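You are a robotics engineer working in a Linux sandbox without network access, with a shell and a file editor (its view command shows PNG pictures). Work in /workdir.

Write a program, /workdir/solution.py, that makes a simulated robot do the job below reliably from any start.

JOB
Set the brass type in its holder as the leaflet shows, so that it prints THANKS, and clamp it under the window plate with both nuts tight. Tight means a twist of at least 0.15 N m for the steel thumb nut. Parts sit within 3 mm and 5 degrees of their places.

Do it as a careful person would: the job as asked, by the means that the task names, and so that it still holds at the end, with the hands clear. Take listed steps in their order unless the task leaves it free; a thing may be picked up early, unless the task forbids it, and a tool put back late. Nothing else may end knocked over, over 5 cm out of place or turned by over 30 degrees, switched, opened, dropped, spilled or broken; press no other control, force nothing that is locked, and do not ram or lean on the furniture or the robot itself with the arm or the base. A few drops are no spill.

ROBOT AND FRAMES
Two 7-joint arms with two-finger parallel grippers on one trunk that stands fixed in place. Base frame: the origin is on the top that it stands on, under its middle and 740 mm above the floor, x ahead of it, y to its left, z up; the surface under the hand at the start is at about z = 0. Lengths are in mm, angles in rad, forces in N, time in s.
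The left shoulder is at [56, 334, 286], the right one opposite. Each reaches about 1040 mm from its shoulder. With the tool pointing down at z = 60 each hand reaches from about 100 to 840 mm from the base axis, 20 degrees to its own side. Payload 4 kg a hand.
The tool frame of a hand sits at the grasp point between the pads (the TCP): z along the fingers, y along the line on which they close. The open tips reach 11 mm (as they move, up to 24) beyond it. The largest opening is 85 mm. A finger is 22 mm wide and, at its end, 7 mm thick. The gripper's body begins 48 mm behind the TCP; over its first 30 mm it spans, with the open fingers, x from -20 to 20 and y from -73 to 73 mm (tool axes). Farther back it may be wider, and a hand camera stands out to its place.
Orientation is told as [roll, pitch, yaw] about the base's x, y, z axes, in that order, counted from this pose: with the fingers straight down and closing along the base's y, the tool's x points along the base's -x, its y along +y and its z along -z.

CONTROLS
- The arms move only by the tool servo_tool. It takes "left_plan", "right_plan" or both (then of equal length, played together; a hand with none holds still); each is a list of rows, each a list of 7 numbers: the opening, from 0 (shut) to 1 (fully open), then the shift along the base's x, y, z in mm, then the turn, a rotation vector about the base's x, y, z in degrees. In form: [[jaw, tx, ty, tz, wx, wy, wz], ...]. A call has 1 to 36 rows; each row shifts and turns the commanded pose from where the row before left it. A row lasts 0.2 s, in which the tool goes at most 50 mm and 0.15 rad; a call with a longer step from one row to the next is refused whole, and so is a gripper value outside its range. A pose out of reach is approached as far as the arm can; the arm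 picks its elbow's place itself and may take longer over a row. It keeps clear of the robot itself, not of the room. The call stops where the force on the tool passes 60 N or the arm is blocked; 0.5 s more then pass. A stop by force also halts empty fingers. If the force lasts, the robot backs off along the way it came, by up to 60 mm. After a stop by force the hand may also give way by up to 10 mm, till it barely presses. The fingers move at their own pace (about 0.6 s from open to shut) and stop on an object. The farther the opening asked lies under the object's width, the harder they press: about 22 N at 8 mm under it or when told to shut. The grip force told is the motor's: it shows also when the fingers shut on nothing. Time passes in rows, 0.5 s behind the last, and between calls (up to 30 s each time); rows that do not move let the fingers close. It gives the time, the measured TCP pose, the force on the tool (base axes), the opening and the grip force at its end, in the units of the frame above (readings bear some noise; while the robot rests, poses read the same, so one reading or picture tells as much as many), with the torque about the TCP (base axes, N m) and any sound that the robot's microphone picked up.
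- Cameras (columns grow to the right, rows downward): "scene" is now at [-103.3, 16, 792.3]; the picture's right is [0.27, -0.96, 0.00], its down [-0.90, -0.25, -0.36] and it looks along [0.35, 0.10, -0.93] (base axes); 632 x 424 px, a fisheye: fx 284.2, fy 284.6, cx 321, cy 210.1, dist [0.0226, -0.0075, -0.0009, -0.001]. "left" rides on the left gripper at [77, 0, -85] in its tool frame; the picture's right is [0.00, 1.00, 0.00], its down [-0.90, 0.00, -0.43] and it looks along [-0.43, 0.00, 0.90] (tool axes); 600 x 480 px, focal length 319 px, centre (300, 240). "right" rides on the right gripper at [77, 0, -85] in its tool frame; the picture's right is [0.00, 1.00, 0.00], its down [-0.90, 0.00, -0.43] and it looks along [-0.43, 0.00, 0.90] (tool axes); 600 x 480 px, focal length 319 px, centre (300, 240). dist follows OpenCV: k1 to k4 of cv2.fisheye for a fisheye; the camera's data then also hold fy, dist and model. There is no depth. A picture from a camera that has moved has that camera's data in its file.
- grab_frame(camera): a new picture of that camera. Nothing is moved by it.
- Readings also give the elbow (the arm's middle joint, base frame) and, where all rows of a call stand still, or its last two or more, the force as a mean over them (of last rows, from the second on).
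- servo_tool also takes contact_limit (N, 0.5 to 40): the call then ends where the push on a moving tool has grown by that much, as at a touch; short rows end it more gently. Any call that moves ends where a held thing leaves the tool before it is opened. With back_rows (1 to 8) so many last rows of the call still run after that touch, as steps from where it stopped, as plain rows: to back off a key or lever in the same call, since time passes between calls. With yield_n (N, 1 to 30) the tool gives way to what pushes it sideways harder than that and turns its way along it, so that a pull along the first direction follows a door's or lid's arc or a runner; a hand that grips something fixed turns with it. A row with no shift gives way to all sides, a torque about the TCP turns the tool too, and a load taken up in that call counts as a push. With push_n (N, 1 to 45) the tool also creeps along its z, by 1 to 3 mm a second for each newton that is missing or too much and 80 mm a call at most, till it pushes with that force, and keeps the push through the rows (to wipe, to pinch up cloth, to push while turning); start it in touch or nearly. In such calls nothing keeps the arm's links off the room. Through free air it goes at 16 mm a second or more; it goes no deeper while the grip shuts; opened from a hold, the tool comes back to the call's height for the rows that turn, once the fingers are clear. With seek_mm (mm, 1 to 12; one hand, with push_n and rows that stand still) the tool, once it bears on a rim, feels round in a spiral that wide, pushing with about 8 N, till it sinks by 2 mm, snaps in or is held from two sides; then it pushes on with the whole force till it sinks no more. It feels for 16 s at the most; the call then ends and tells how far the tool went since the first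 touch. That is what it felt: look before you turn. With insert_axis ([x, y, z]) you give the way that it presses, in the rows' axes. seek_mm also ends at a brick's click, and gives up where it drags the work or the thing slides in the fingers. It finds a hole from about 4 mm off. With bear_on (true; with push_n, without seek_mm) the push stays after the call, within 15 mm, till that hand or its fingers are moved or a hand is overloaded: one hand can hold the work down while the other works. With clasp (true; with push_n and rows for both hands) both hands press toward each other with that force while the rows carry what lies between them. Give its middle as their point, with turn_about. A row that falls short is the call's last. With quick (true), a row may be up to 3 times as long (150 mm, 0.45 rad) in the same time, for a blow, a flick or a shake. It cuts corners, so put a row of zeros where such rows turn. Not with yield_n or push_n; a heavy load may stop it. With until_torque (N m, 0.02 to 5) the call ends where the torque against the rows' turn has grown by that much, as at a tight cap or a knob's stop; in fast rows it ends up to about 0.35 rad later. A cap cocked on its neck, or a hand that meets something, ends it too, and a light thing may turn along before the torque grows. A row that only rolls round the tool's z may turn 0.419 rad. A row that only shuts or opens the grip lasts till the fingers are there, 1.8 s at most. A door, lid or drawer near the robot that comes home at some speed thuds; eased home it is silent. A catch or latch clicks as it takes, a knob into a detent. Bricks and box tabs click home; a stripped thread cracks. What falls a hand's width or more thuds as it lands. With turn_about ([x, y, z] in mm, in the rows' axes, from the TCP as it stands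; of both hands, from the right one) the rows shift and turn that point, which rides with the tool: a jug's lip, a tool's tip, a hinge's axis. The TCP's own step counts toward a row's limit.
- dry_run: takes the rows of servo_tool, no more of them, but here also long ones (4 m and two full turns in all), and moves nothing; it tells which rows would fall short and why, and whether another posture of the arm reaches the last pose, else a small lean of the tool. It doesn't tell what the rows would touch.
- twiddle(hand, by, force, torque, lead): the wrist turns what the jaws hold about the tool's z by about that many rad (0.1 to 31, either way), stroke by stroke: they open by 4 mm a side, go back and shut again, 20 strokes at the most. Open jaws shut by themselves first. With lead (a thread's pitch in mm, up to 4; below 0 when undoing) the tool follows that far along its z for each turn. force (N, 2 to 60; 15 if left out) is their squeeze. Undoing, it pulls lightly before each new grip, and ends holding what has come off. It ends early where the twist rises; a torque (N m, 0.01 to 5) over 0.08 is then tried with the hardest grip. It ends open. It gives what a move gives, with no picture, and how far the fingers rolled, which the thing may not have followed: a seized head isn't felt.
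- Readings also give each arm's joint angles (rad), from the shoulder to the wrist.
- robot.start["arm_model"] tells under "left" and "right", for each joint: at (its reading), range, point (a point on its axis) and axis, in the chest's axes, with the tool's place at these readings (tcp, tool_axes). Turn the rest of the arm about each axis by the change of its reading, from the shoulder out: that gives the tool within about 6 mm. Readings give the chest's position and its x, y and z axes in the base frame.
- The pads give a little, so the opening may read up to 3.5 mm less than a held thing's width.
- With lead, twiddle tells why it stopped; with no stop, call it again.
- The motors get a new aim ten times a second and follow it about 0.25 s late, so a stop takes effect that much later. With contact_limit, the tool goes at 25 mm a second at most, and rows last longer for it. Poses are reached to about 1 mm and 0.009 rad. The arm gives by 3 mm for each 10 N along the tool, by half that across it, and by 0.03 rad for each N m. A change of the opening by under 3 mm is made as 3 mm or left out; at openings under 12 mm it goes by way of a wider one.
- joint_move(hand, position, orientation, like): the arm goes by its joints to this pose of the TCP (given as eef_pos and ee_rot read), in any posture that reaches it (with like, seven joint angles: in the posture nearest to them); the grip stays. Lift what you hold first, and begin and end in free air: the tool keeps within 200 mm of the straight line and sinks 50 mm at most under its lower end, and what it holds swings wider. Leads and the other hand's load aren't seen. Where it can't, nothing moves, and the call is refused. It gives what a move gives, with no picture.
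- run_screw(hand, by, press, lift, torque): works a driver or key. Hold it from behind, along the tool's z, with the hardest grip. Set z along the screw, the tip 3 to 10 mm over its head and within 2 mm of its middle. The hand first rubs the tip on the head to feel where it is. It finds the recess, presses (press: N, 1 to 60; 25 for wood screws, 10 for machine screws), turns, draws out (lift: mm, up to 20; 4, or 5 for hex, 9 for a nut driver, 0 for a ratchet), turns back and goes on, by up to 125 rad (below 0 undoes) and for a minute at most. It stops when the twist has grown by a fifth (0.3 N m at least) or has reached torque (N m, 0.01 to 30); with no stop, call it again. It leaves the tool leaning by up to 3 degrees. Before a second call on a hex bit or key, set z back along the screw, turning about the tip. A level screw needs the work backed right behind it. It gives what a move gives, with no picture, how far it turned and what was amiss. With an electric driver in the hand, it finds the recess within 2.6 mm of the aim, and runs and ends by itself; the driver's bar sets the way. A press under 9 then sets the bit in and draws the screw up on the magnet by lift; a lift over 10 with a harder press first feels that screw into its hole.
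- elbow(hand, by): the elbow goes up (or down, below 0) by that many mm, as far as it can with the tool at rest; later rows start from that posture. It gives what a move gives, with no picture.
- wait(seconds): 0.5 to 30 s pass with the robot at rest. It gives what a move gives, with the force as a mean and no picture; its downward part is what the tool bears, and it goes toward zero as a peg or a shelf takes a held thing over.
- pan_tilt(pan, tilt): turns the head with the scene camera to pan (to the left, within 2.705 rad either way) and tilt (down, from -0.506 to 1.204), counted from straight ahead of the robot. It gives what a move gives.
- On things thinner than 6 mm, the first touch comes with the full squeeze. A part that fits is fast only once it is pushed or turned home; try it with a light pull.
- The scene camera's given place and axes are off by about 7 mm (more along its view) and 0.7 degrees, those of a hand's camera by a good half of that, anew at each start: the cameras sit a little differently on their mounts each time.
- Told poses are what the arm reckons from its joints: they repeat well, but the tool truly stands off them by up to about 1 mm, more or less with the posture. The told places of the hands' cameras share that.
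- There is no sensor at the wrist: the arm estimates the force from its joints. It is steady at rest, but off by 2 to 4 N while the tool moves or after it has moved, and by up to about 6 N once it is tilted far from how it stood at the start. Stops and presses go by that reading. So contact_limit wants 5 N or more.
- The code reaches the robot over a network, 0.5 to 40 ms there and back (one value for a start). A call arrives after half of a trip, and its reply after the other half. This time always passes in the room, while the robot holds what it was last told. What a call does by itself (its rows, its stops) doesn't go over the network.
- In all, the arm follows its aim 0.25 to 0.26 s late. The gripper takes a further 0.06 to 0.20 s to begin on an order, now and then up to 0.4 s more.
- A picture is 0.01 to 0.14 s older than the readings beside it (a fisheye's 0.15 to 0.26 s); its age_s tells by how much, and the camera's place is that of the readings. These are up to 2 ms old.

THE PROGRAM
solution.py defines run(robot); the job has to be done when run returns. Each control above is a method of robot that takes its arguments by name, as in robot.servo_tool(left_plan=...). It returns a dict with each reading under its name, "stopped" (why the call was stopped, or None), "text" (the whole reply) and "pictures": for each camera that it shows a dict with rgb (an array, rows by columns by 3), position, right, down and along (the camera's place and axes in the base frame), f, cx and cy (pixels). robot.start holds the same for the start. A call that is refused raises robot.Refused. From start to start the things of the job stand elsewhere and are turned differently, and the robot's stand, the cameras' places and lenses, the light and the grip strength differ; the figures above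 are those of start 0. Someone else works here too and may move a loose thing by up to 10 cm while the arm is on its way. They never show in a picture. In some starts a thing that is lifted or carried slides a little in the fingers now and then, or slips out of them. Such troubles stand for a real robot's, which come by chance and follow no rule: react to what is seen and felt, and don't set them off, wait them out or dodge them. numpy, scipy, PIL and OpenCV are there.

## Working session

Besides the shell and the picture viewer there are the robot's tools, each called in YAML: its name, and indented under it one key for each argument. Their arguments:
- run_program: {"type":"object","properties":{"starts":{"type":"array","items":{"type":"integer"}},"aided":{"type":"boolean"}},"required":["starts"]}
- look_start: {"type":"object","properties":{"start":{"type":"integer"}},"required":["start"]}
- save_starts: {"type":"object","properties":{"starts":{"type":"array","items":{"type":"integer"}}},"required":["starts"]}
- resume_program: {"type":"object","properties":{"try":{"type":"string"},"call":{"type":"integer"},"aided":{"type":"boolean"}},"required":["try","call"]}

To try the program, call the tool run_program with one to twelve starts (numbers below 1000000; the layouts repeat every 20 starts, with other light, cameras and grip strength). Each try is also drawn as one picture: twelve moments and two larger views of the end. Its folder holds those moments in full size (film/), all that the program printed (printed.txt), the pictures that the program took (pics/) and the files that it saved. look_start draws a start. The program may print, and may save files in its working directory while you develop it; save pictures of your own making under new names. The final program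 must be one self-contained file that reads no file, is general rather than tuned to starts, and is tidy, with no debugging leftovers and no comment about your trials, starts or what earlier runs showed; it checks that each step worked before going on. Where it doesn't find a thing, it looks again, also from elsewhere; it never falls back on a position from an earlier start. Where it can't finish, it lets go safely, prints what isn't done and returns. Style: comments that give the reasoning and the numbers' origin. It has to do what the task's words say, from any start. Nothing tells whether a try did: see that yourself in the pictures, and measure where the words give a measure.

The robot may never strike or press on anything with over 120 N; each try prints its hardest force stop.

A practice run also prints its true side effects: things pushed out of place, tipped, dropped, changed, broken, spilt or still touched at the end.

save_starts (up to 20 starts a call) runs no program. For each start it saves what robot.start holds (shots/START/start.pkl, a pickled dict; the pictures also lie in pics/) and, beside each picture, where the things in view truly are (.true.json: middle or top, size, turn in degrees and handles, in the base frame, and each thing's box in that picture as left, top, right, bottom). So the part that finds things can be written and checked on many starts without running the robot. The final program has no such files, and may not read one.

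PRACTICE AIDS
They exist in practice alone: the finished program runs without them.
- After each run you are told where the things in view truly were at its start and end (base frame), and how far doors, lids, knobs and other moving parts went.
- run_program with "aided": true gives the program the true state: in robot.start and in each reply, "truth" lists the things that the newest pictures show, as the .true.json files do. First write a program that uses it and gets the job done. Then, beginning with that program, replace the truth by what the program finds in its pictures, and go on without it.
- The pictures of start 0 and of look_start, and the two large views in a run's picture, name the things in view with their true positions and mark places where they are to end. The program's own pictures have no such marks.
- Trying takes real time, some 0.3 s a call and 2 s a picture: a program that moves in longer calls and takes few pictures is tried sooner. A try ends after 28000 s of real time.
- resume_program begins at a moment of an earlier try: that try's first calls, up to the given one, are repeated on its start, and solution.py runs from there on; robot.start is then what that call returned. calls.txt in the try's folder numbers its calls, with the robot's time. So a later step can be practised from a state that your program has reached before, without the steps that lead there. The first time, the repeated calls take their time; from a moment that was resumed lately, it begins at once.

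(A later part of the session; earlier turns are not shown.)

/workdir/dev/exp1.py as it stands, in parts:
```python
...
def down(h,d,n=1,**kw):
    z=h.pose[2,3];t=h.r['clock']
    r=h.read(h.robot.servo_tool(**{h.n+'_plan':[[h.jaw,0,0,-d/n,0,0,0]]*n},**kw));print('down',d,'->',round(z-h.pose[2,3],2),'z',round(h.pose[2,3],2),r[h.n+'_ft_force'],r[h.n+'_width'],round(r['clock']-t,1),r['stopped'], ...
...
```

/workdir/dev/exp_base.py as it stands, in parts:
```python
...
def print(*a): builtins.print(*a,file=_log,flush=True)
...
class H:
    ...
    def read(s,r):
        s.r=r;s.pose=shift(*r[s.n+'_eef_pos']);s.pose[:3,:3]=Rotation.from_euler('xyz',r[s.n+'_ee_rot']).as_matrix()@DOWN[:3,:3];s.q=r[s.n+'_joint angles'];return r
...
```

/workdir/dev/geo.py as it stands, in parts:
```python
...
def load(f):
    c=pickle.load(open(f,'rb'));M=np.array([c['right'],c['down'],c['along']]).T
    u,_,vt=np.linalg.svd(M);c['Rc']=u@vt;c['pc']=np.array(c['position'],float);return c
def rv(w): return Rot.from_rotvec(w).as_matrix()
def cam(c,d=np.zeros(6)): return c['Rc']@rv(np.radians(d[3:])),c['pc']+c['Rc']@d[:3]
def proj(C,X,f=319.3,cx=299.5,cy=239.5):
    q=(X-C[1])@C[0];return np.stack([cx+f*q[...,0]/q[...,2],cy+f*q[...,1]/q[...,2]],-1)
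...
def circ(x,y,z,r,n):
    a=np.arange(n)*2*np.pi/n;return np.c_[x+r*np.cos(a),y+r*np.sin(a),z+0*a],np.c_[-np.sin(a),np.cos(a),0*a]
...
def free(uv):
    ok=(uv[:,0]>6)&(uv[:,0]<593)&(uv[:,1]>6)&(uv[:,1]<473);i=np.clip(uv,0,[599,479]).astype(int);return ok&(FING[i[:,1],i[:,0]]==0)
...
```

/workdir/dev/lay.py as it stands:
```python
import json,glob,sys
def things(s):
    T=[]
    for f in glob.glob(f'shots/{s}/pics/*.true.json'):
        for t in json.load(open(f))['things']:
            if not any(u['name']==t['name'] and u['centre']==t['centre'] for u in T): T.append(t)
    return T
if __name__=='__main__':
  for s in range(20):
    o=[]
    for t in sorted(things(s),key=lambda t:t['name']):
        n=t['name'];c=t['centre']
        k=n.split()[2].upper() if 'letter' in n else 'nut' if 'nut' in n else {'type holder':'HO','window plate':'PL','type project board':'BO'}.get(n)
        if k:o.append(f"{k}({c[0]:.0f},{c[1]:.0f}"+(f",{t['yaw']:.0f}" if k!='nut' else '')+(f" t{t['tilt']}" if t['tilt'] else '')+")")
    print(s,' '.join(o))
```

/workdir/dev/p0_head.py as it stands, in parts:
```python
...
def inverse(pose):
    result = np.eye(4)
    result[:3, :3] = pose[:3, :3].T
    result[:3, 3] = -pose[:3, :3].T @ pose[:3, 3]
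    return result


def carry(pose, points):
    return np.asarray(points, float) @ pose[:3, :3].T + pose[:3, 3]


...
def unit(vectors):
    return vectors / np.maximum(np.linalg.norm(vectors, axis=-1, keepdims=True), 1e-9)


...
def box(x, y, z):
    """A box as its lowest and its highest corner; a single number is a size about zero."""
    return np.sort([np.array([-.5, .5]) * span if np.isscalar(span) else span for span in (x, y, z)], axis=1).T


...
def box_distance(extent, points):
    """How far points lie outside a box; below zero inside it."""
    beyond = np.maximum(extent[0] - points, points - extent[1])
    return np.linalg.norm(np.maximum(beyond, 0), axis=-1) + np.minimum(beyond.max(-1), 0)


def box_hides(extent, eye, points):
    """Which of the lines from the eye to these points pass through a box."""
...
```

View /workdir/runs/009_start0/film.png

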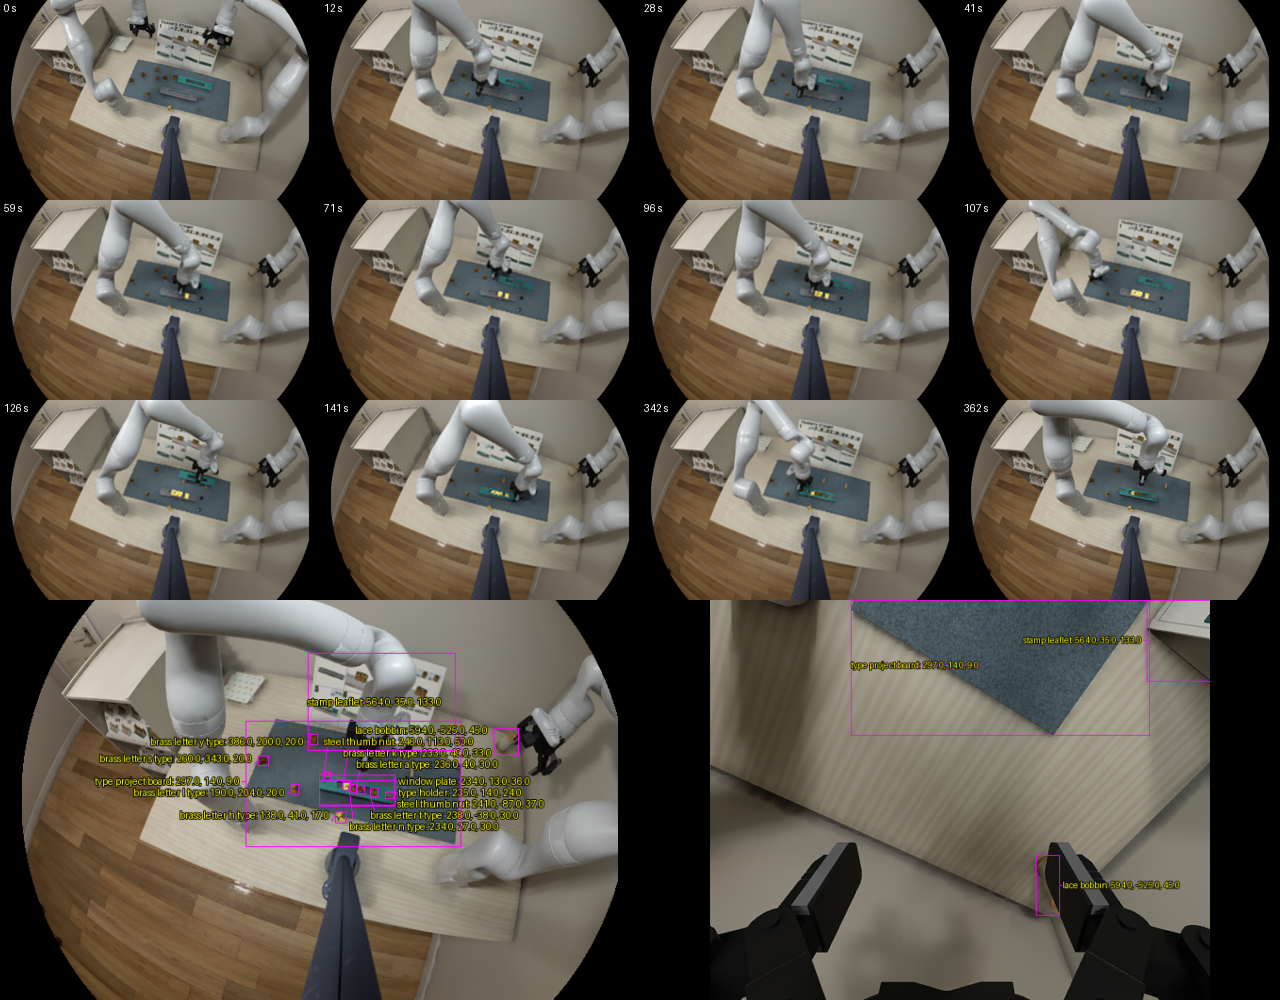

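```bash
cd /workdir; python3 - <<'E'
import pickle,cv2,numpy as np
D=pickle.load(open('/workdir/runs/009_start0/data.pkl','rb'))
def g(k):
    im=D[k]['rgb'][60:400,70:530,::-1].copy();cv2.putText(im,k,(5,18),0,.6,(0,0,255),2);return im
ks=['t2','t4','t6','n6','p1','p4','u01','u02','u04']
ims=[g(k) for k in ks]
cv2.imwrite('/workdir/w/a.png',np.vstack([np.hstack(ims[i:i+3]) for i in (0,3,6)]))
E
```

```text
(no output)
```

View /workdir/w/a.png

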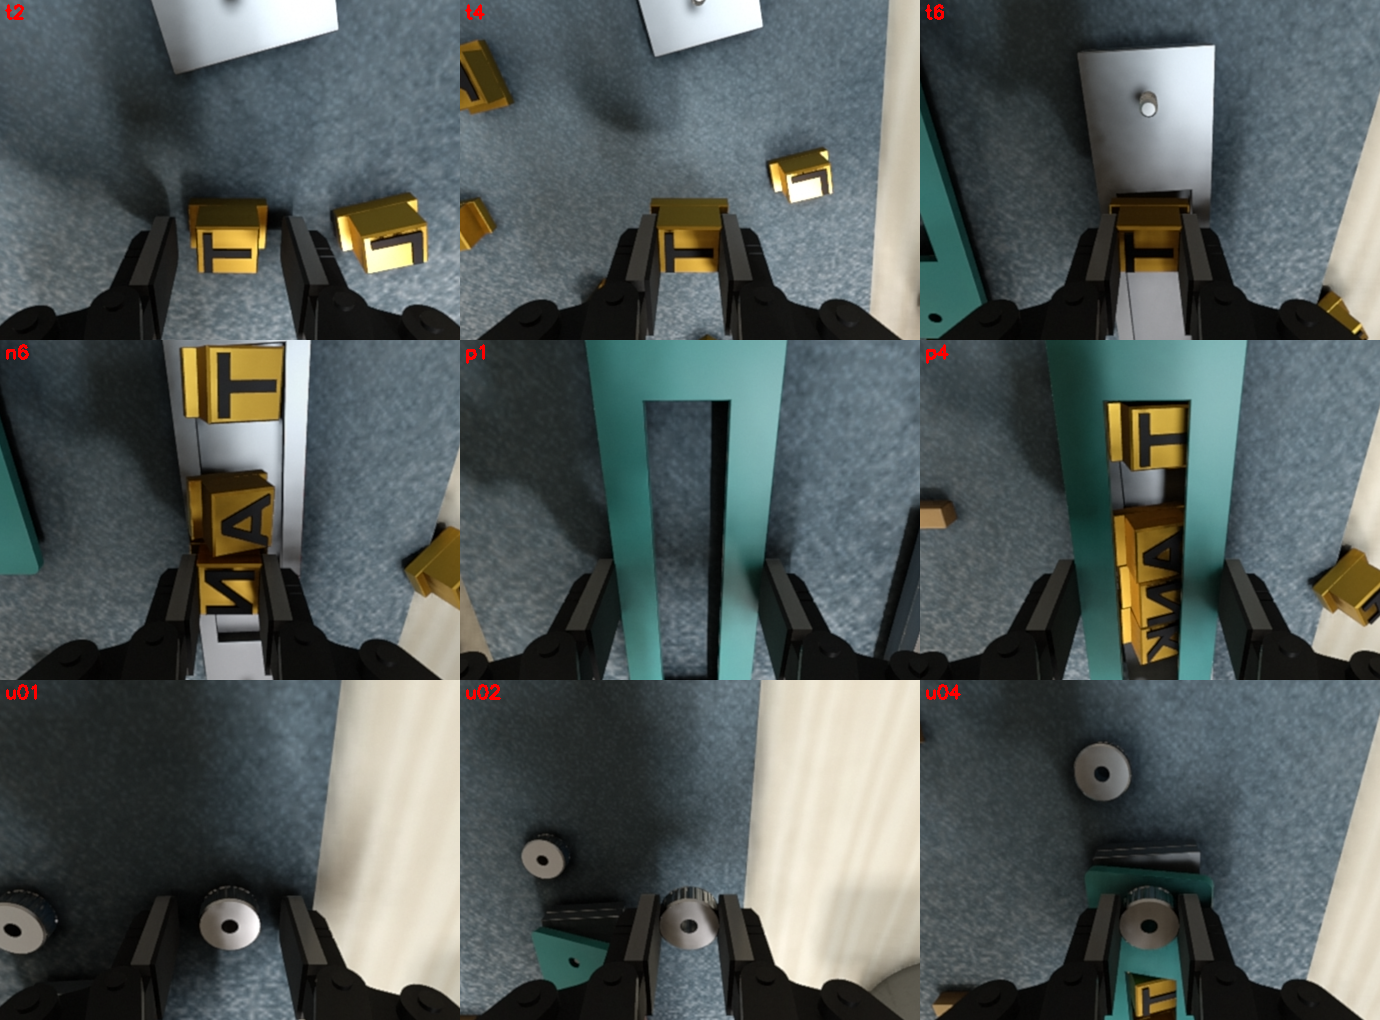

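```bash
cd /workdir; cat > dev/m6.py <<'E'
import sys,glob;sys.path.insert(0,'dev')
from geo import *
D=np.array([0.2,0.9,6.0,-.34,.02,.18])
res=pickle.load(open('w/types3.pkl','rb'))
for k,v in res.items():print(k,v)
out={}
for n,x in res.items():
    g=[]
    for i in range(3):
        V=load(f'runs/003_start0/{n}{i}.pkl');C=cam(V,D)
        gx,gy=np.meshgrid(np.arange(-13,13,1/14)+1/28,-np.arange(-13,13,1/14)-1/28);P=np.dstack([gx,gy,0*gx+22.5])@rv([0,0,np.radians(x[3])]).T+x[:3];uv=proj(C,P).astype('f4')
        im=cv2.remap(V['rgb'][:,:,0].astype('f4'),uv[...,0],uv[...,1],cv2.INTER_CUBIC)
        c=im[70:-70,90:-90];im=(im-np.percentile(c,5))/(np.percentile(c,90)-np.percentile(c,5));g.append(np.clip(im,0,1.2))
    out[n]=np.mean(g,0)
ims=[]
for n,g in out.items():
    im=cv2.cvtColor((g*210).astype('u1'),cv2.COLOR_GRAY2BGR)
    for k in range(-12,13,2):
        for j in range(-12,13,2): cv2.circle(im,((k+13)*14,(j+13)*14),2 if k*j==0 else 1,(0,0,255),-1)
    ims.append(im)
ims.append(ims[0]*0)
cv2.imwrite('w/a.png',np.vstack([np.hstack(ims[:4]),np.hstack(ims[4:])]))
pickle.dump(out,open('w/glyph.pkl','wb'))
E
python3 dev/m6.py
```

```text
n [355.39  65.47   8.01 -95.45  21.33  29.81  21.94   7.36  21.72]
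k [ 338.35  127.57    7.87 -177.89   20.3    29.95   21.88    6.3    21.06]
t [ 317.84  180.6     8.06 -102.02   19.42   29.9    21.81    6.74   21.29]
y [384.51 200.17   8.01 -88.59  20.77  29.61  21.89   6.32  21.64]
a [275.59 232.87   8.02 -46.49  23.14  30.51  22.02   5.56  20.2 ]
s [ 258.81  343.44    7.97 -143.97   17.65   29.89   22.08    7.29   21.32]
l [189.88 204.93   7.88 -85.12  15.91  30.37  20.99   6.14  20.37]/workdir/dev/m6.py:13: RuntimeWarning: divide by zero encountered in divide
  c=im[70:-70,90:-90];im=(im-np.percentile(c,5))/(np.percentile(c,90)-np.percentile(c,5));g.append(np.clip(im,0,1.2))
/workdir/dev/m6.py:13: RuntimeWarning: invalid value encountered in divide
  c=im[70:-70,90:-90];im=(im-np.percentile(c,5))/(np.percentile(c,90)-np.percentile(c,5));g.append(np.clip(im,0,1.2))
/workdir/dev/m6.py:17: RuntimeWarning: invalid value encountered in cast
  im=cv2.cvtColor((g*210).astype('u1'),cv2.COLOR_GRAY2BGR)
```

View /workdir/w/a.png

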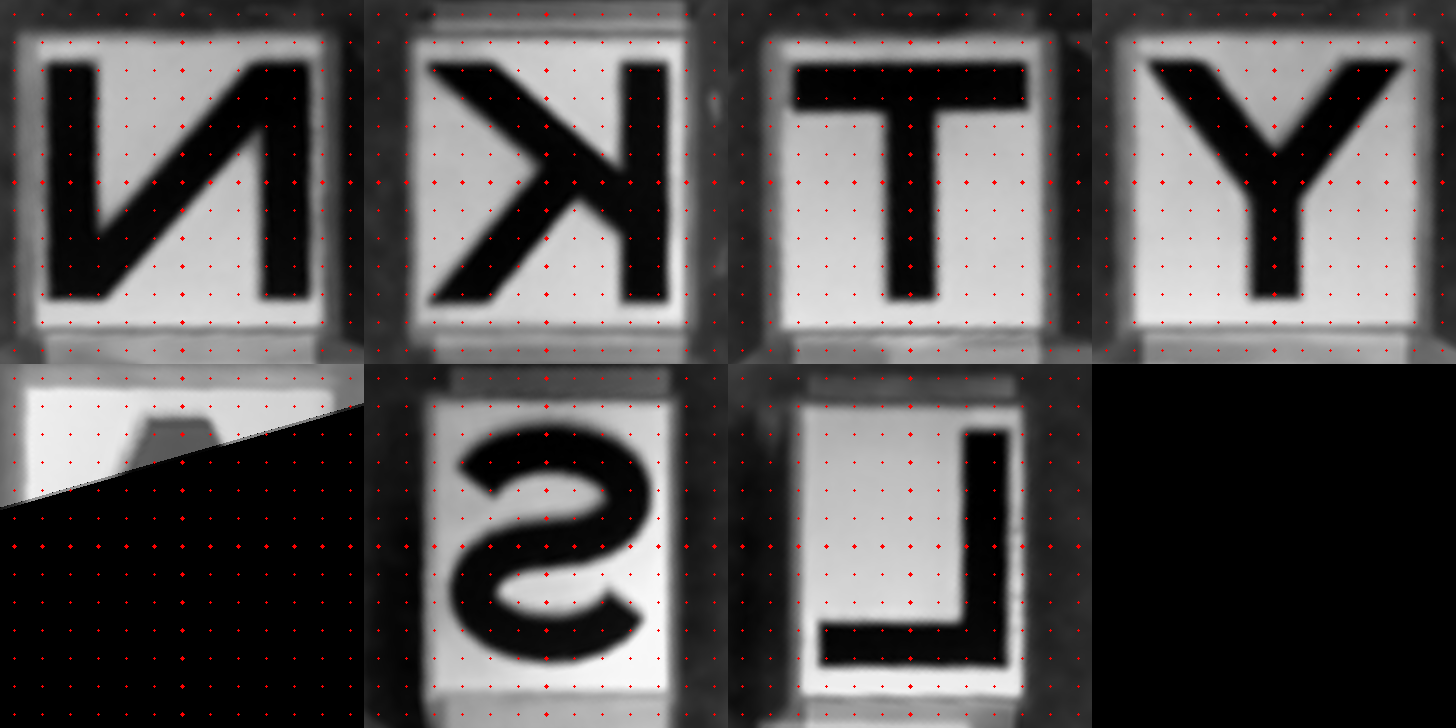

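```bash
cd /workdir; cat > dev/m7.py <<'E'
import sys,glob,json;sys.path.insert(0,'dev')
from geo import *
from lay import things
for f in sorted(glob.glob('runs/00[78]_*/data.pkl')):
    D=pickle.load(open(f,'rb'));s=int(f.split('start')[1].split('/')[0])
    for h in('left','right'):
        acc={}
        for k,v in D.items():
            if not k.startswith(h) or '_O' in k: continue
            M=np.array([v['right'],v['down'],v['along']]).T;C=(M,np.array(v['position']))
            tr=v['truth'] if isinstance(v['truth'],list) else v['truth']['things']
            im=cv2.blur(v['rgb'].astype('f4'),(3,3))
            for t in tr:
                R=rv([0,0,np.radians(t['yaw'])]);c=np.array(t['centre'],float)
                P={'type holder':[(80,0,0),(-80,0,0),(0,0,-6)],'window plate':[(82,0,2),(-82,0,2)],'type project board':[(300,100,-1),(-300,100,-1),(-300,-120,-1),(300,-120,-1),(150,-185,-9),(-150,-185,-9)],'steel thumb nut':[(6,0,5),(-6,0,5)]}.get(t['name'],[(0,0,0)] if 'letter' in t['name'] else [])
                for p in P:
                    u=proj(C,c+R@p)
                    if free(u[None])[0] and u[1]<270:
                        n='table' if p[2]==-9 else t['name'].split()[-1];acc.setdefault(n,[]).append(im[int(u[1]),int(u[0])]+2)
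        F=np.median(np.log(np.array(acc['board'])/np.array(acc['board'])[:,1:2]),0);o=f'{s:2d} {h[0]} felt{F[[0,2]]} g{np.median(np.array(acc["board"])[:,1]):.0f}'
        for n in('table','holder','plate','nut'):
            a=np.array(acc[n]);c=np.log(a/a[:,1:2])-F;o+=f' | {n} {np.median(c,0)[[0,2]]}'+(f'~{np.percentile(c[:,0]-c[:,2],[10,90])}' if n=='holder' else '')+f' g{np.percentile(a[:,1],10):.0f}-{np.percentile(a[:,1],90):.0f}'
        print(o)
E
python3 dev/m7.py
python3 - <<'E'
import pickle,cv2,numpy as np,sys
sys.path.insert(0,'/workdir/dev')
from geo import *
ims=[]
for f in ['007_start8','008_start11','008_start14','008_start0','008_start6','008_start13','008_start16','008_start19','007_start18']:
    D=pickle.load(open(f'/workdir/runs/{f}/data.pkl','rb'))
    for k,v in D.items():
        if '_O' not in k: continue
        tr=v['truth'] if isinstance(v['truth'],list) else v['truth']['things']
        ts=[t for t in tr if t['name']==v['target']]
        if not ts: continue
        t=min(ts,key=lambda t:np.linalg.norm(np.array(t['centre'])-v['pose'][:3,3]))
        if t['tilt']==0 and not('nut' in t['name'] and t['centre'][2]<8): continue
        M=np.array([v['right'],v['down'],v['along']]).T;u=proj((M,np.array(v['position'])),np.array(t['centre'],float))
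        im=cv2.resize(cv2.getRectSubPix(v['rgb'][:,:,::-1].copy(),(100,100),tuple(map(float,u))),None,fx=1.9,fy=1.9,interpolation=cv2.INTER_CUBIC);cv2.putText(im,f[9:]+k[-5:],(3,14),0,.5,(0,0,255),1);ims.append(im)
while len(ims)%8: ims.append(ims[0]*0)
cv2.imwrite('/workdir/w/a.png',np.vstack([np.hstack(ims[i:i+8]) for i in range(0,len(ims),8)]))
E
```

```text
18 l felt[-0.02 -0.01] g83 | table [ 0.17 -0.17] g148-178 | holder [ 0.08 -0.03]~[0.09 0.17] g74-215 | plate [-0.62 -0.09] g88-133 | nut [ 0.16 -0.12] g82-97
18 r felt[-0.15  0.05] g74 | table [ 0.18 -0.16] g155-177 | holder [ 0.09 -0.02]~[0.09 0.17] g84-209 | plate [-0.63 -0.08] g78-125 | nut [ 0.13 -0.07] g48-149
 8 l felt[-0.06  0.05] g127 | table [ 0.16 -0.16] g181-206 | holder [ 0.08 -0.03]~[0.09 0.16] g113-234 | plate [-0.62 -0.08] g115-150 | nut [ 0.09 -0.05] g89-257
 8 r felt[-0.19  0.11] g85 | table [ 0.17 -0.15] g175-182 | holder [ 0.1  -0.03]~[0.1  0.15] g114-224 | plate [-0.61 -0.07] g97-145 | nut [ 0.12 -0.07] g82-246
 0 l felt[-0.12  0.05] g102 | table [ 0.16 -0.16] g169-196 | holder [ 0.07 -0.02]~[0.08 0.16] g89-231 | plate [-0.63 -0.08] g112-145 | nut [ 0.12 -0.08] g47-104
 0 r felt[-0.18  0.07] g71 | table [ 0.19 -0.15] g168-178 | holder [ 0.11 -0.03]~[0.12 0.19] g105-237 | plate [-0.59 -0.08] g95-140 | nut [ 0.16 -0.07] g71-227
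11 l felt[-0.16  0.07] g80 | table [ 0.17 -0.17] g148-179 | holder [ 0.08 -0.03]~[0.1  0.18] g79-206 | plate [-0.59 -0.09] g89-127 | nut [ 0.14 -0.07] g104-183
11 r felt[-0.17  0.04] g77 | table [ 0.19 -0.15] g155-188 | holder [ 0.11 -0.02]~[0.11 0.17] g89-217 | plate [-0.58 -0.08] g78-129 | nut [ 0.15 -0.05] g64-216
13 l felt[ 0.11 -0.59] g109 | table [-0.07  0.47] g184-209 | holder [-0.14  0.59]~[-0.75 -0.64] g98-208 | plate [-0.82  0.52] g112-140 | nut [-0.04  0.49] g73-112
13 r felt[-0.1 -0. ] g70 | table [ 0.17 -0.14] g160-178 | holder [ 0.08 -0.  ]~[0.06 0.13] g105-213 | plate [-0.63 -0.08] g89-128 | nut [ 0.18 -0.12] g69-98
14 l felt[-0.13  0.03] g94 | table [ 0.17 -0.16] g158-173 | holder [ 0.08 -0.02]~[0.08 0.16] g98-197 | plate [-0.64 -0.08] g98-130 | nut [ 0.15 -0.12] g92-97
14 r felt[-0.14  0.07] g80 | table [ 0.18 -0.16] g180-192 | holder [ 0.1  -0.03]~[0.1 0.2] g112-244 | plate [-0.59 -0.09] g105-157 | nut [ 0.12 -0.06] g74-113
16 l felt[-0.11  0.08] g76 | table [ 0.18 -0.17] g135-147 | holder [ 0.08 -0.03]~[0.1 0.2] g65-166 | plate [-0.65 -0.09] g80-109 | nut [ 0.17 -0.16] g28-149
16 r felt[-0.08  0.04] g67 | table [ 0.18 -0.16] g153-164 | holder [ 0.09 -0.02]~[0.09 0.17] g87-200 | plate [-0.62 -0.08] g74-122 | nut [ 0.16 -0.12] g51-99Traceback (most recent call last):
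  File "/workdir/dev/m7.py", line 22, in <module>
    a=np.array(acc[n]);c=np.log(a/a[:,1:2])-F;o+=f' | {n} {np.median(c,0)[[0,2]]}'+(f'~{np.percentile(c[:,0]-c[:,2],[10,90])}' if n=='holder' else '')+f' g{np.percentile(a[:,1],10):.0f}-{np.percentile(a[:,1],90):.0f}'
               ~~~^^^
KeyError: 'nut'
```

View /workdir/w/a.png

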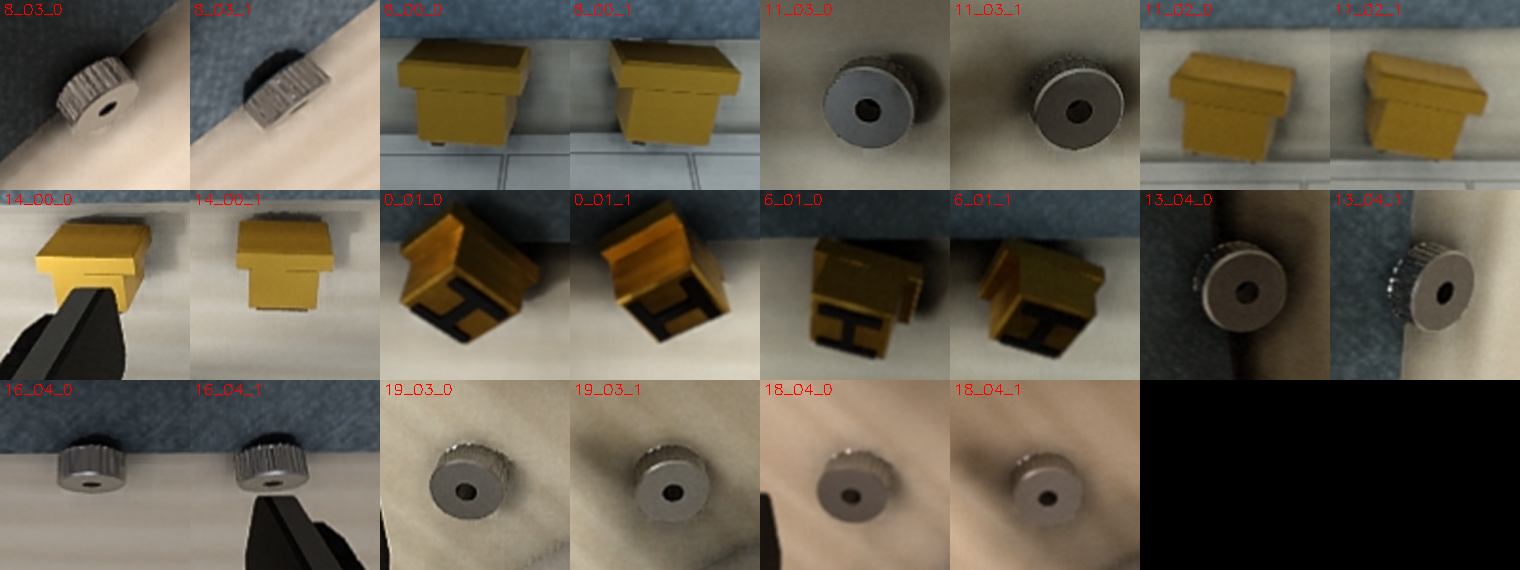

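```bash
cd /workdir; cat > dev/m8.py <<'E'
import sys,glob,json;sys.path.insert(0,'dev')
from geo import *
from lay import things
import itertools
D=pickle.load(open('runs/008_start0/data.pkl','rb'));print([(k,np.round(v['position'])) for k,v in D.items() if '_O' not in k][:9])
d=np.array([0.2,0.9,6.0,-.34,.02,.18])
def C(v):
    v['Rc']=np.array([v['right'],v['down'],v['along']]).T;v['pc']=np.array(v['position']);return cam(v,d)
def wire(im,c,P,col,s):
    u=(proj(c,np.array(P,float))+.5)*s;cv2.polylines(im,[u.astype('i4')],True,col,1,cv2.LINE_AA)
ims=[]
for k,roi in(('left_S2',(380,80,220,220)),('left_S3',(130,260,300,220)),('left_S0',(150,0,450,220))):
    v=D[k];c=C(v);im=cv2.resize((255*(v['rgb'][:,:,::-1]/255.)**.6).astype('u1'),None,fx=2,fy=2,interpolation=cv2.INTER_CUBIC)
    wire(im,c,circ(0,0,0,55,24)[0],(0,0,255),2);wire(im,c,circ(0,0,40,55,24)[0],(0,255,255),2)
    for z in(50,100):wire(im,c,[(60,-25,z),(60,25,z),(-20,25,z),(-20,-25,z)],(0,255,0),2)
    for z in(0,100):wire(im,c,circ(60,330,z,46,24)[0],(0,0,255),2)
    x,y,w,h=roi;ims.append(im[2*y:2*(y+h),2*x:2*(x+w)])
cv2.imwrite('w/a.png',np.hstack(ims[:2]))
for s in range(20):
    T={t['name']:t for t in things(s)};l=T['stamp leaflet'];b=T['type project board'];print(s,l['centre'],l['size'],l['yaw'],'foot',l['centre'][0]-l['size'][1]/2,'gap',l['centre'][0]-l['size'][1]/2-b['centre'][0]-150,end=' | ' if s%2==0 else '\n')
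j=json.load(open('shots/0/pics/000_scene.json'));print(j)
K=np.array([[j['f'],0,j['cx']],[0,j['fy'],j['cy']],[0,0,1]])
for name,u,z in(('shelf foot near',(125,172),-740),('shelf foot left',(72,170),-740),('table corner',(125,257),0),('table far-left',(170,130),0),('shelf top',(192,15),0),('shelf top2',(70,72),0)):
    p=cv2.fisheye.undistortPoints(np.array([[u]],float),K,np.array(j['dist']))[0,0];r=np.array([j['right'],j['down'],j['along']]).T@[*p,1];o=np.array(j['position']);print(name,o+r*(z-o[2])/r[2])
E
python3 dev/m8.py
```

```text
[('left_S0', array([201., 150., 378.])), ('left_S1', array([259., 173., 399.])), ('left_S2', array([259., -28., 398.])), ('left_S3', array([327., 101., 378.])), ('left_C0', array([397., -14., 205.])), ('left_C1', array([251., -13., 241.])), ('left_C2', array([274., -66., 236.])), ('left_C3', array([298., -13., 242.])), ('left_C4', array([151., -13., 205.]))]
0 [564.0, 35.0, 133.0] [420.0, 193.0, 265.0] -90.0 foot 467.5 gap 20.5 | 1 [564.0, -27.0, 133.0] [420.0, 193.0, 265.0] -92.0 foot 467.5 gap 37.5
2 [616.0, -37.0, 133.0] [420.0, 193.0, 265.0] -90.0 foot 519.5 gap 33.5 | 3 [607.0, 73.0, 133.0] [420.0, 193.0, 265.0] -89.0 foot 510.5 gap 21.5
4 [611.0, -45.0, 133.0] [420.0, 193.0, 265.0] -90.0 foot 514.5 gap 25.5 | 5 [570.0, -55.0, 133.0] [420.0, 193.0, 265.0] -90.0 foot 473.5 gap 34.5
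6 [570.0, -106.0, 133.0] [420.0, 193.0, 265.0] -90.0 foot 473.5 gap 34.5 | 7 [620.0, 3.0, 133.0] [420.0, 193.0, 265.0] -90.0 foot 523.5 gap 34.5
8 [614.0, -15.0, 133.0] [420.0, 193.0, 265.0] -90.0 foot 517.5 gap 28.5 | 9 [614.0, -15.0, 133.0] [420.0, 193.0, 265.0] -90.0 foot 517.5 gap 30.5
10 [568.0, 71.0, 133.0] [420.0, 193.0, 265.0] -90.0 foot 471.5 gap 29.5 | 11 [569.0, -34.0, 133.0] [420.0, 193.0, 265.0] -90.0 foot 472.5 gap 41.5
12 [564.0, -65.0, 133.0] [420.0, 193.0, 265.0] -90.0 foot 467.5 gap 28.5 | 13 [614.0, -15.0, 133.0] [420.0, 193.0, 265.0] -90.0 foot 517.5 gap 24.5
14 [614.0, -15.0, 133.0] [420.0, 193.0, 265.0] -90.0 foot 517.5 gap 28.5 | 15 [571.0, -24.0, 133.0] [420.0, 193.0, 265.0] -90.0 foot 474.5 gap 35.5
16 [564.0, -65.0, 133.0] [420.0, 193.0, 265.0] -90.0 foot 467.5 gap 28.5 | 17 [614.0, -102.0, 133.0] [420.0, 193.0, 265.0] -91.0 foot 517.5 gap 28.5
18 [564.0, -65.0, 133.0] [420.0, 193.0, 265.0] -90.0 foot 467.5 gap 28.5 | 19 [555.0, -127.0, 133.0] [420.0, 193.0, 265.0] -89.0 foot 458.5 gap 19.5
{'position': [-103.3, 16.0, 792.3], 'right': [0.2708, -0.9626, 0.0], 'down': [-0.8972, -0.2524, -0.3624], 'along': [0.3488, 0.0981, -0.932], 'f': 284.2, 'cx': 321.0, 'cy': 210.1, 'fy': 284.6, 'dist': [0.0226, -0.0075, -0.0009, -0.001], 'model': 'fisheye', 'age_s': 0.174}
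shelf foot near [ 369.04 1642.77 -740.  ]
shelf foot left [ 249.57 2303.75 -740.  ]
table corner [-143.42  680.31    0.  ]
table far-left [354.25 750.1    0.  ]
shelf top [1165.96 1156.92    0.  ]
shelf top2 [ 671.1  1907.15   -0.  ]
```

View /workdir/w/a.png

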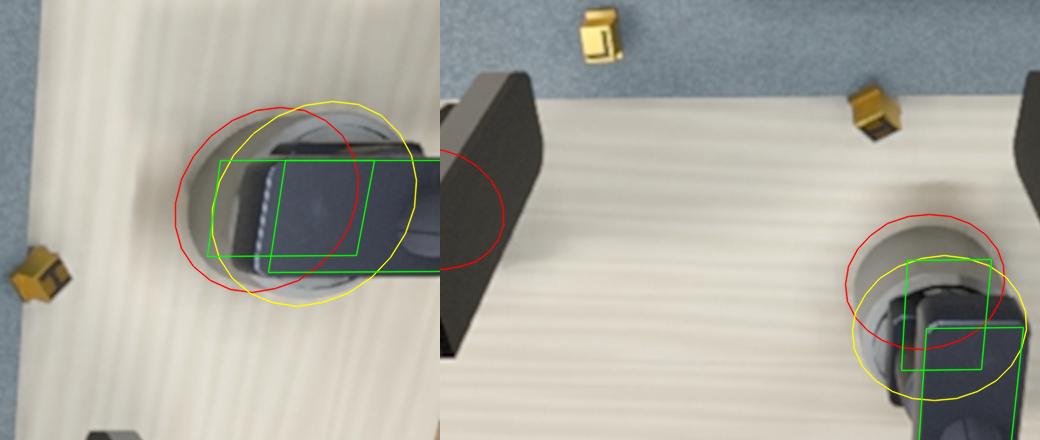

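```bash
cd /workdir; python3 - <<'E'
import pickle,cv2,numpy as np
g=pickle.load(open('w/glyph.pkl','rb'))['s'];m=(g<.45).astype('u1');m[:45]=0;m[-45:]=0;m[:,:75]=0;m[:,-68:]=0
c=max(cv2.findContours(m,cv2.RETR_LIST,cv2.CHAIN_APPROX_NONE)[0],key=len);p=cv2.approxPolyDP(c,2.6,True)[:,0]
print(len(p),[(round(float((x+.5)/14-13-.25),1),round(float(13-(y+.5)/14-.15),1)) for x,y in p])
E
cat > dev/p1_parts.py <<'E'


# ---------------------------------------------------------------- the parts
# Their sizes were measured by fitting edges in close pictures from several sides. Each part has its own axes,
# with z up. A type's and a nut's origin is its middle; that of the others is the middle of the top face.

WORD = "THANKS"
BOARD_TOP = 8.0  # above the table
HOLDER_HEIGHT = 16.3
POCKET_LENGTH, POCKET_WIDTH, POCKET_DEPTH = 127.7, 31.2, 6.3
STUD_X, STUD_HEIGHT = 101.0, 15.7
PLATE_WIDTH, PLATE_THICKNESS = 52.0, 5.0
PLATE_REST = 23.0  # its top, while it lies on the two blocks of the board
TYPE_HEIGHT, BODY_WIDTH, FOOT_WIDTH, FOOT_HEIGHT = 22.0, 22.0, 30.0, 7.0  # the glyph stands 1 mm higher
NUT_WIDTH, NUT_HEIGHT = 22.0, 10.0
PITCH = 1.0  # of the M6 thread

# Each type's thickness along x, and its mirrored glyph: the outline, then any hole. Y and L are spares.
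TYPES = {
    "T": (19.6, [(-8.3, 8.5), (-8.3, 5.3), (-1.6, 5.3), (-1.6, -8.5), (1.6, -8.5), (1.6, 5.3), (8.3, 5.3), (8.3, 8.5)]),
    "H": (21.3, [(-9.1, 8.5), (-9.1, -8.5), (-5.9, -8.5), (-5.9, -1.6), (5.9, -1.6), (5.9, -8.5), (9.1, -8.5),
                 (9.1, 8.5), (5.9, 8.5), (5.9, 1.6), (-5.9, 1.6), (-5.9, 8.5)]),
    "A": (23.2, [(-10.0, -8.5), (-6.4, -8.5), (-4.7, -4.6), (4.7, -4.6), (6.4, -8.5), (10.0, -8.5), (2.0, 8.5),
                 (-2.0, 8.5)], [(-3.2, -1.5), (0.0, 5.2), (3.2, -1.5)]),
    "N": (21.5, [(-9.2, -8.5), (-5.3, -8.5), (6.0, 3.9), (6.0, -8.5), (9.2, -8.5), (9.2, 8.5), (5.3, 8.5), (-6.0, -3.9),
                 (-6.0, 8.5), (-9.2, 8.5)]),
    "K": (20.3, [(8.6, -8.5), (8.6, 8.5), (5.4, 8.5), (5.4, 0.6), (-3.8, 8.5), (-8.6, 8.5), (-0.2, 1.0), (-8.6, -8.5),
                 (-4.1, -8.5), (2.3, -1.1), (5.4, -3.8), (5.4, -8.5)]),
    "S": (17.7, SPOINTS),
    "Y": (21.5, [(-9.2, 8.5), (-1.6, -1.0), (-1.6, -8.5), (1.6, -8.5), (1.6, -1.0), (9.2, 8.5), (5.0, 8.5), (0.0, 2.2),
                 (-5.0, 8.5)]),
    "L": (16.6, [(6.7, 8.5), (3.5, 8.5), (3.5, -5.3), (-6.7, -5.3), (-6.7, -8.5), (6.7, -8.5)]),
}


class Shape:
    """Boxes that a part fills, rounded off by a radius, and the points of its edges (see line)."""

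    def __init__(self, solids, edges=(), radius=0.0):
        self.solids, self.radius = solids, radius
        self.edges = np.reshape(list(itertools.chain(*edges)), (-1, 3, 3))


class Thing:
    """A shape at a pose. A type is named by its letter, or "type" while its glyph has not been read."""

    def __init__(self, name, pose, shape=None):
        self.name, self.pose, self.shape = name, pose, shape or SHAPES[name]

    @property
    def position(self):
        return self.pose[:3, 3]

    def corners(self):
        return carry(self.pose, np.concatenate([corners(solid) for solid in self.shape.solids]))

    def distance(self, points):
        local = carry(inverse(self.pose), points)
        return np.min([box_distance(solid, local) for solid in self.shape.solids], axis=0) - self.shape.radius

    def hides(self, eye, points):
        """Which points it hides from an eye. Its boxes shrink a hair, so that their own edges show."""
        back = inverse(self.pose)
        eye, points = carry(back, eye), carry(back, points)
        growth = np.array([[-1], [1]]) * (self.shape.radius - 0.1)
        return np.any([box_hides(solid + growth, eye, points) for solid in self.shape.solids], axis=0)


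def line(start, end, spacing, facing=(0, 0, 0)):
    """Points along an edge, each with its direction and the side from which it shows (zero for any side)."""
    along = np.subtract(end, start)
    count = max(1, round(np.linalg.norm(along) / spacing))
    return [[start + along * (index + 0.5) / count, unit(along), facing] for index in range(count)]


def loop(outline, spacing, side=0):
    """A closed edge. A level, anticlockwise one may show from outside (side 1) or from inside (-1) alone."""
    return [point for start, end in zip(outline, np.roll(outline, -1, axis=0))
            for point in line(start, end, spacing, side * np.cross(end - start, (0, 0, 1)))]


def prism(outline, depth, spacing):
    ridges = [point for start in outline for point in line(start, start + depth, spacing)]
    return loop(outline, spacing) + loop(outline + depth, spacing) + ridges


def level(points, z):
    return np.c_[points, np.full(len(points), z)]


def rectangle(length, width):
    return level([(-1, -1), (1, -1), (1, 1), (-1, 1)], 0) * (length / 2, width / 2, 0)


def circle(x, z, radius, count, facing=(0, 0, 0), outward=0):
    angles = np.arange(count) * 2 * np.pi / count
    return [[(x, 0, z) + radius * spoke, np.cross((0, 0, 1), spoke), facing + outward * spoke]
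            for spoke in level(np.c_[np.cos(angles), np.sin(angles)], 0)]


def framed(outer, inner, height):
    """The four boxes round an opening."""
    (length, width), (inner_length, inner_width) = np.divide(outer, 2), np.divide(inner, 2)
    return [solid for side in (-1, 1) for solid in (box((side * inner_length, side * length), 2 * width, (-height, 0)),
                                                    box(2 * length, (side * inner_width, side * width), (-height, 0)))]


def type_shape(thickness, *glyph):
    """A body on a wider foot. The black glyph's outline is its lower edge on the near side, else its upper one."""
    top, shoulder = TYPE_HEIGHT / 2, FOOT_HEIGHT - TYPE_HEIGHT / 2
    half = [(FOOT_WIDTH / 2, -top), (FOOT_WIDTH / 2, shoulder), (BODY_WIDTH / 2, shoulder), (BODY_WIDTH / 2, top)]
    profile = np.array([(-thickness / 2, side * y, z) for side in (1, -1) for y, z in half[::side]])
    edges = [prism(profile, (thickness, 0, 0), 3)]
    edges += [loop(level(outline, z), 2.5, side) for outline in glyph for z, side in ((top, 1), (top + 1, -1))]
    return Shape([box(thickness, BODY_WIDTH, TYPE_HEIGHT), box(thickness, FOOT_WIDTH, (-top, shoulder))], edges)


def holder_shape():
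    outer, pocket = (236, 46), (POCKET_LENGTH, POCKET_WIDTH)
    solids = framed(outer, pocket, HOLDER_HEIGHT) + [box(*pocket, (-HOLDER_HEIGHT, -POCKET_DEPTH))]
    solids += [box((x - 3, x + 3), 6, (0, STUD_HEIGHT)) for x in (-STUD_X, STUD_X)]
    return Shape(solids, [loop(rectangle(*outer), 5), prism(rectangle(*pocket), (0, 0, -POCKET_DEPTH), 5)])


def plate_shape():
    outer, window = (232, PLATE_WIDTH), (129, 24)
    edges = [prism(rectangle(*size), (0, 0, -PLATE_THICKNESS), 5) for size in (outer, window)]
    return Shape(framed(outer, window, PLATE_THICKNESS), edges + [circle(x, 0, 3.3, 8) for x in (-STUD_X, STUD_X)])


def nut_shape():
    """The upper face's rim and hole, and the near half of the lower rim; and the same for the nut upside down."""
    edges = [circle(0, side * NUT_HEIGHT / 2, radius, count, facing=(0, 0, side))
             for side in (-1, 1) for radius, count in ((10.75, 28), (2.95, 12))]
    return Shape([box(21, 21, NUT_HEIGHT)], edges)


SHAPES = {letter: type_shape(*sizes) for letter, sizes in TYPES.items()}
SHAPES.update(type=type_shape(20.5), holder=holder_shape(), plate=plate_shape(), nut=nut_shape(),
              board=Shape([box(700, 300, (-BOARD_TOP, 0))], [loop(rectangle(700, 300), 15)]))
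E
```

```text
44 [(-2.1, 8.5), (-3.8, 8.0), (-5.3, 7.1), (-6.5, 5.6), (-6.0, 4.8), (-4.4, 3.6), (-3.8, 3.5), (-2.4, 4.7), (-1.1, 5.0), (0.7, 5.1), (3.1, 4.4), (3.7, 3.8), (3.8, 3.1), (2.2, 2.0), (-2.4, 1.5), (-4.6, 0.6), (-5.9, -0.3), (-6.6, -1.5), (-7.1, -3.1), (-7.0, -4.5), (-6.3, -5.8), (-4.1, -7.5), (-0.4, -8.4), (2.3, -8.2), (3.9, -7.7), (5.6, -6.6), (6.4, -5.7), (6.4, -5.3), (4.6, -3.8), (4.1, -3.7), (3.2, -4.5), (1.2, -5.2), (-1.5, -5.0), (-3.4, -4.1), (-3.7, -3.2), (-2.4, -2.1), (2.6, -1.3), (5.4, -0.0), (6.1, 0.7), (7.0, 2.2), (7.1, 4.6), (6.2, 6.2), (4.0, 7.8), (1.4, 8.6)]
```

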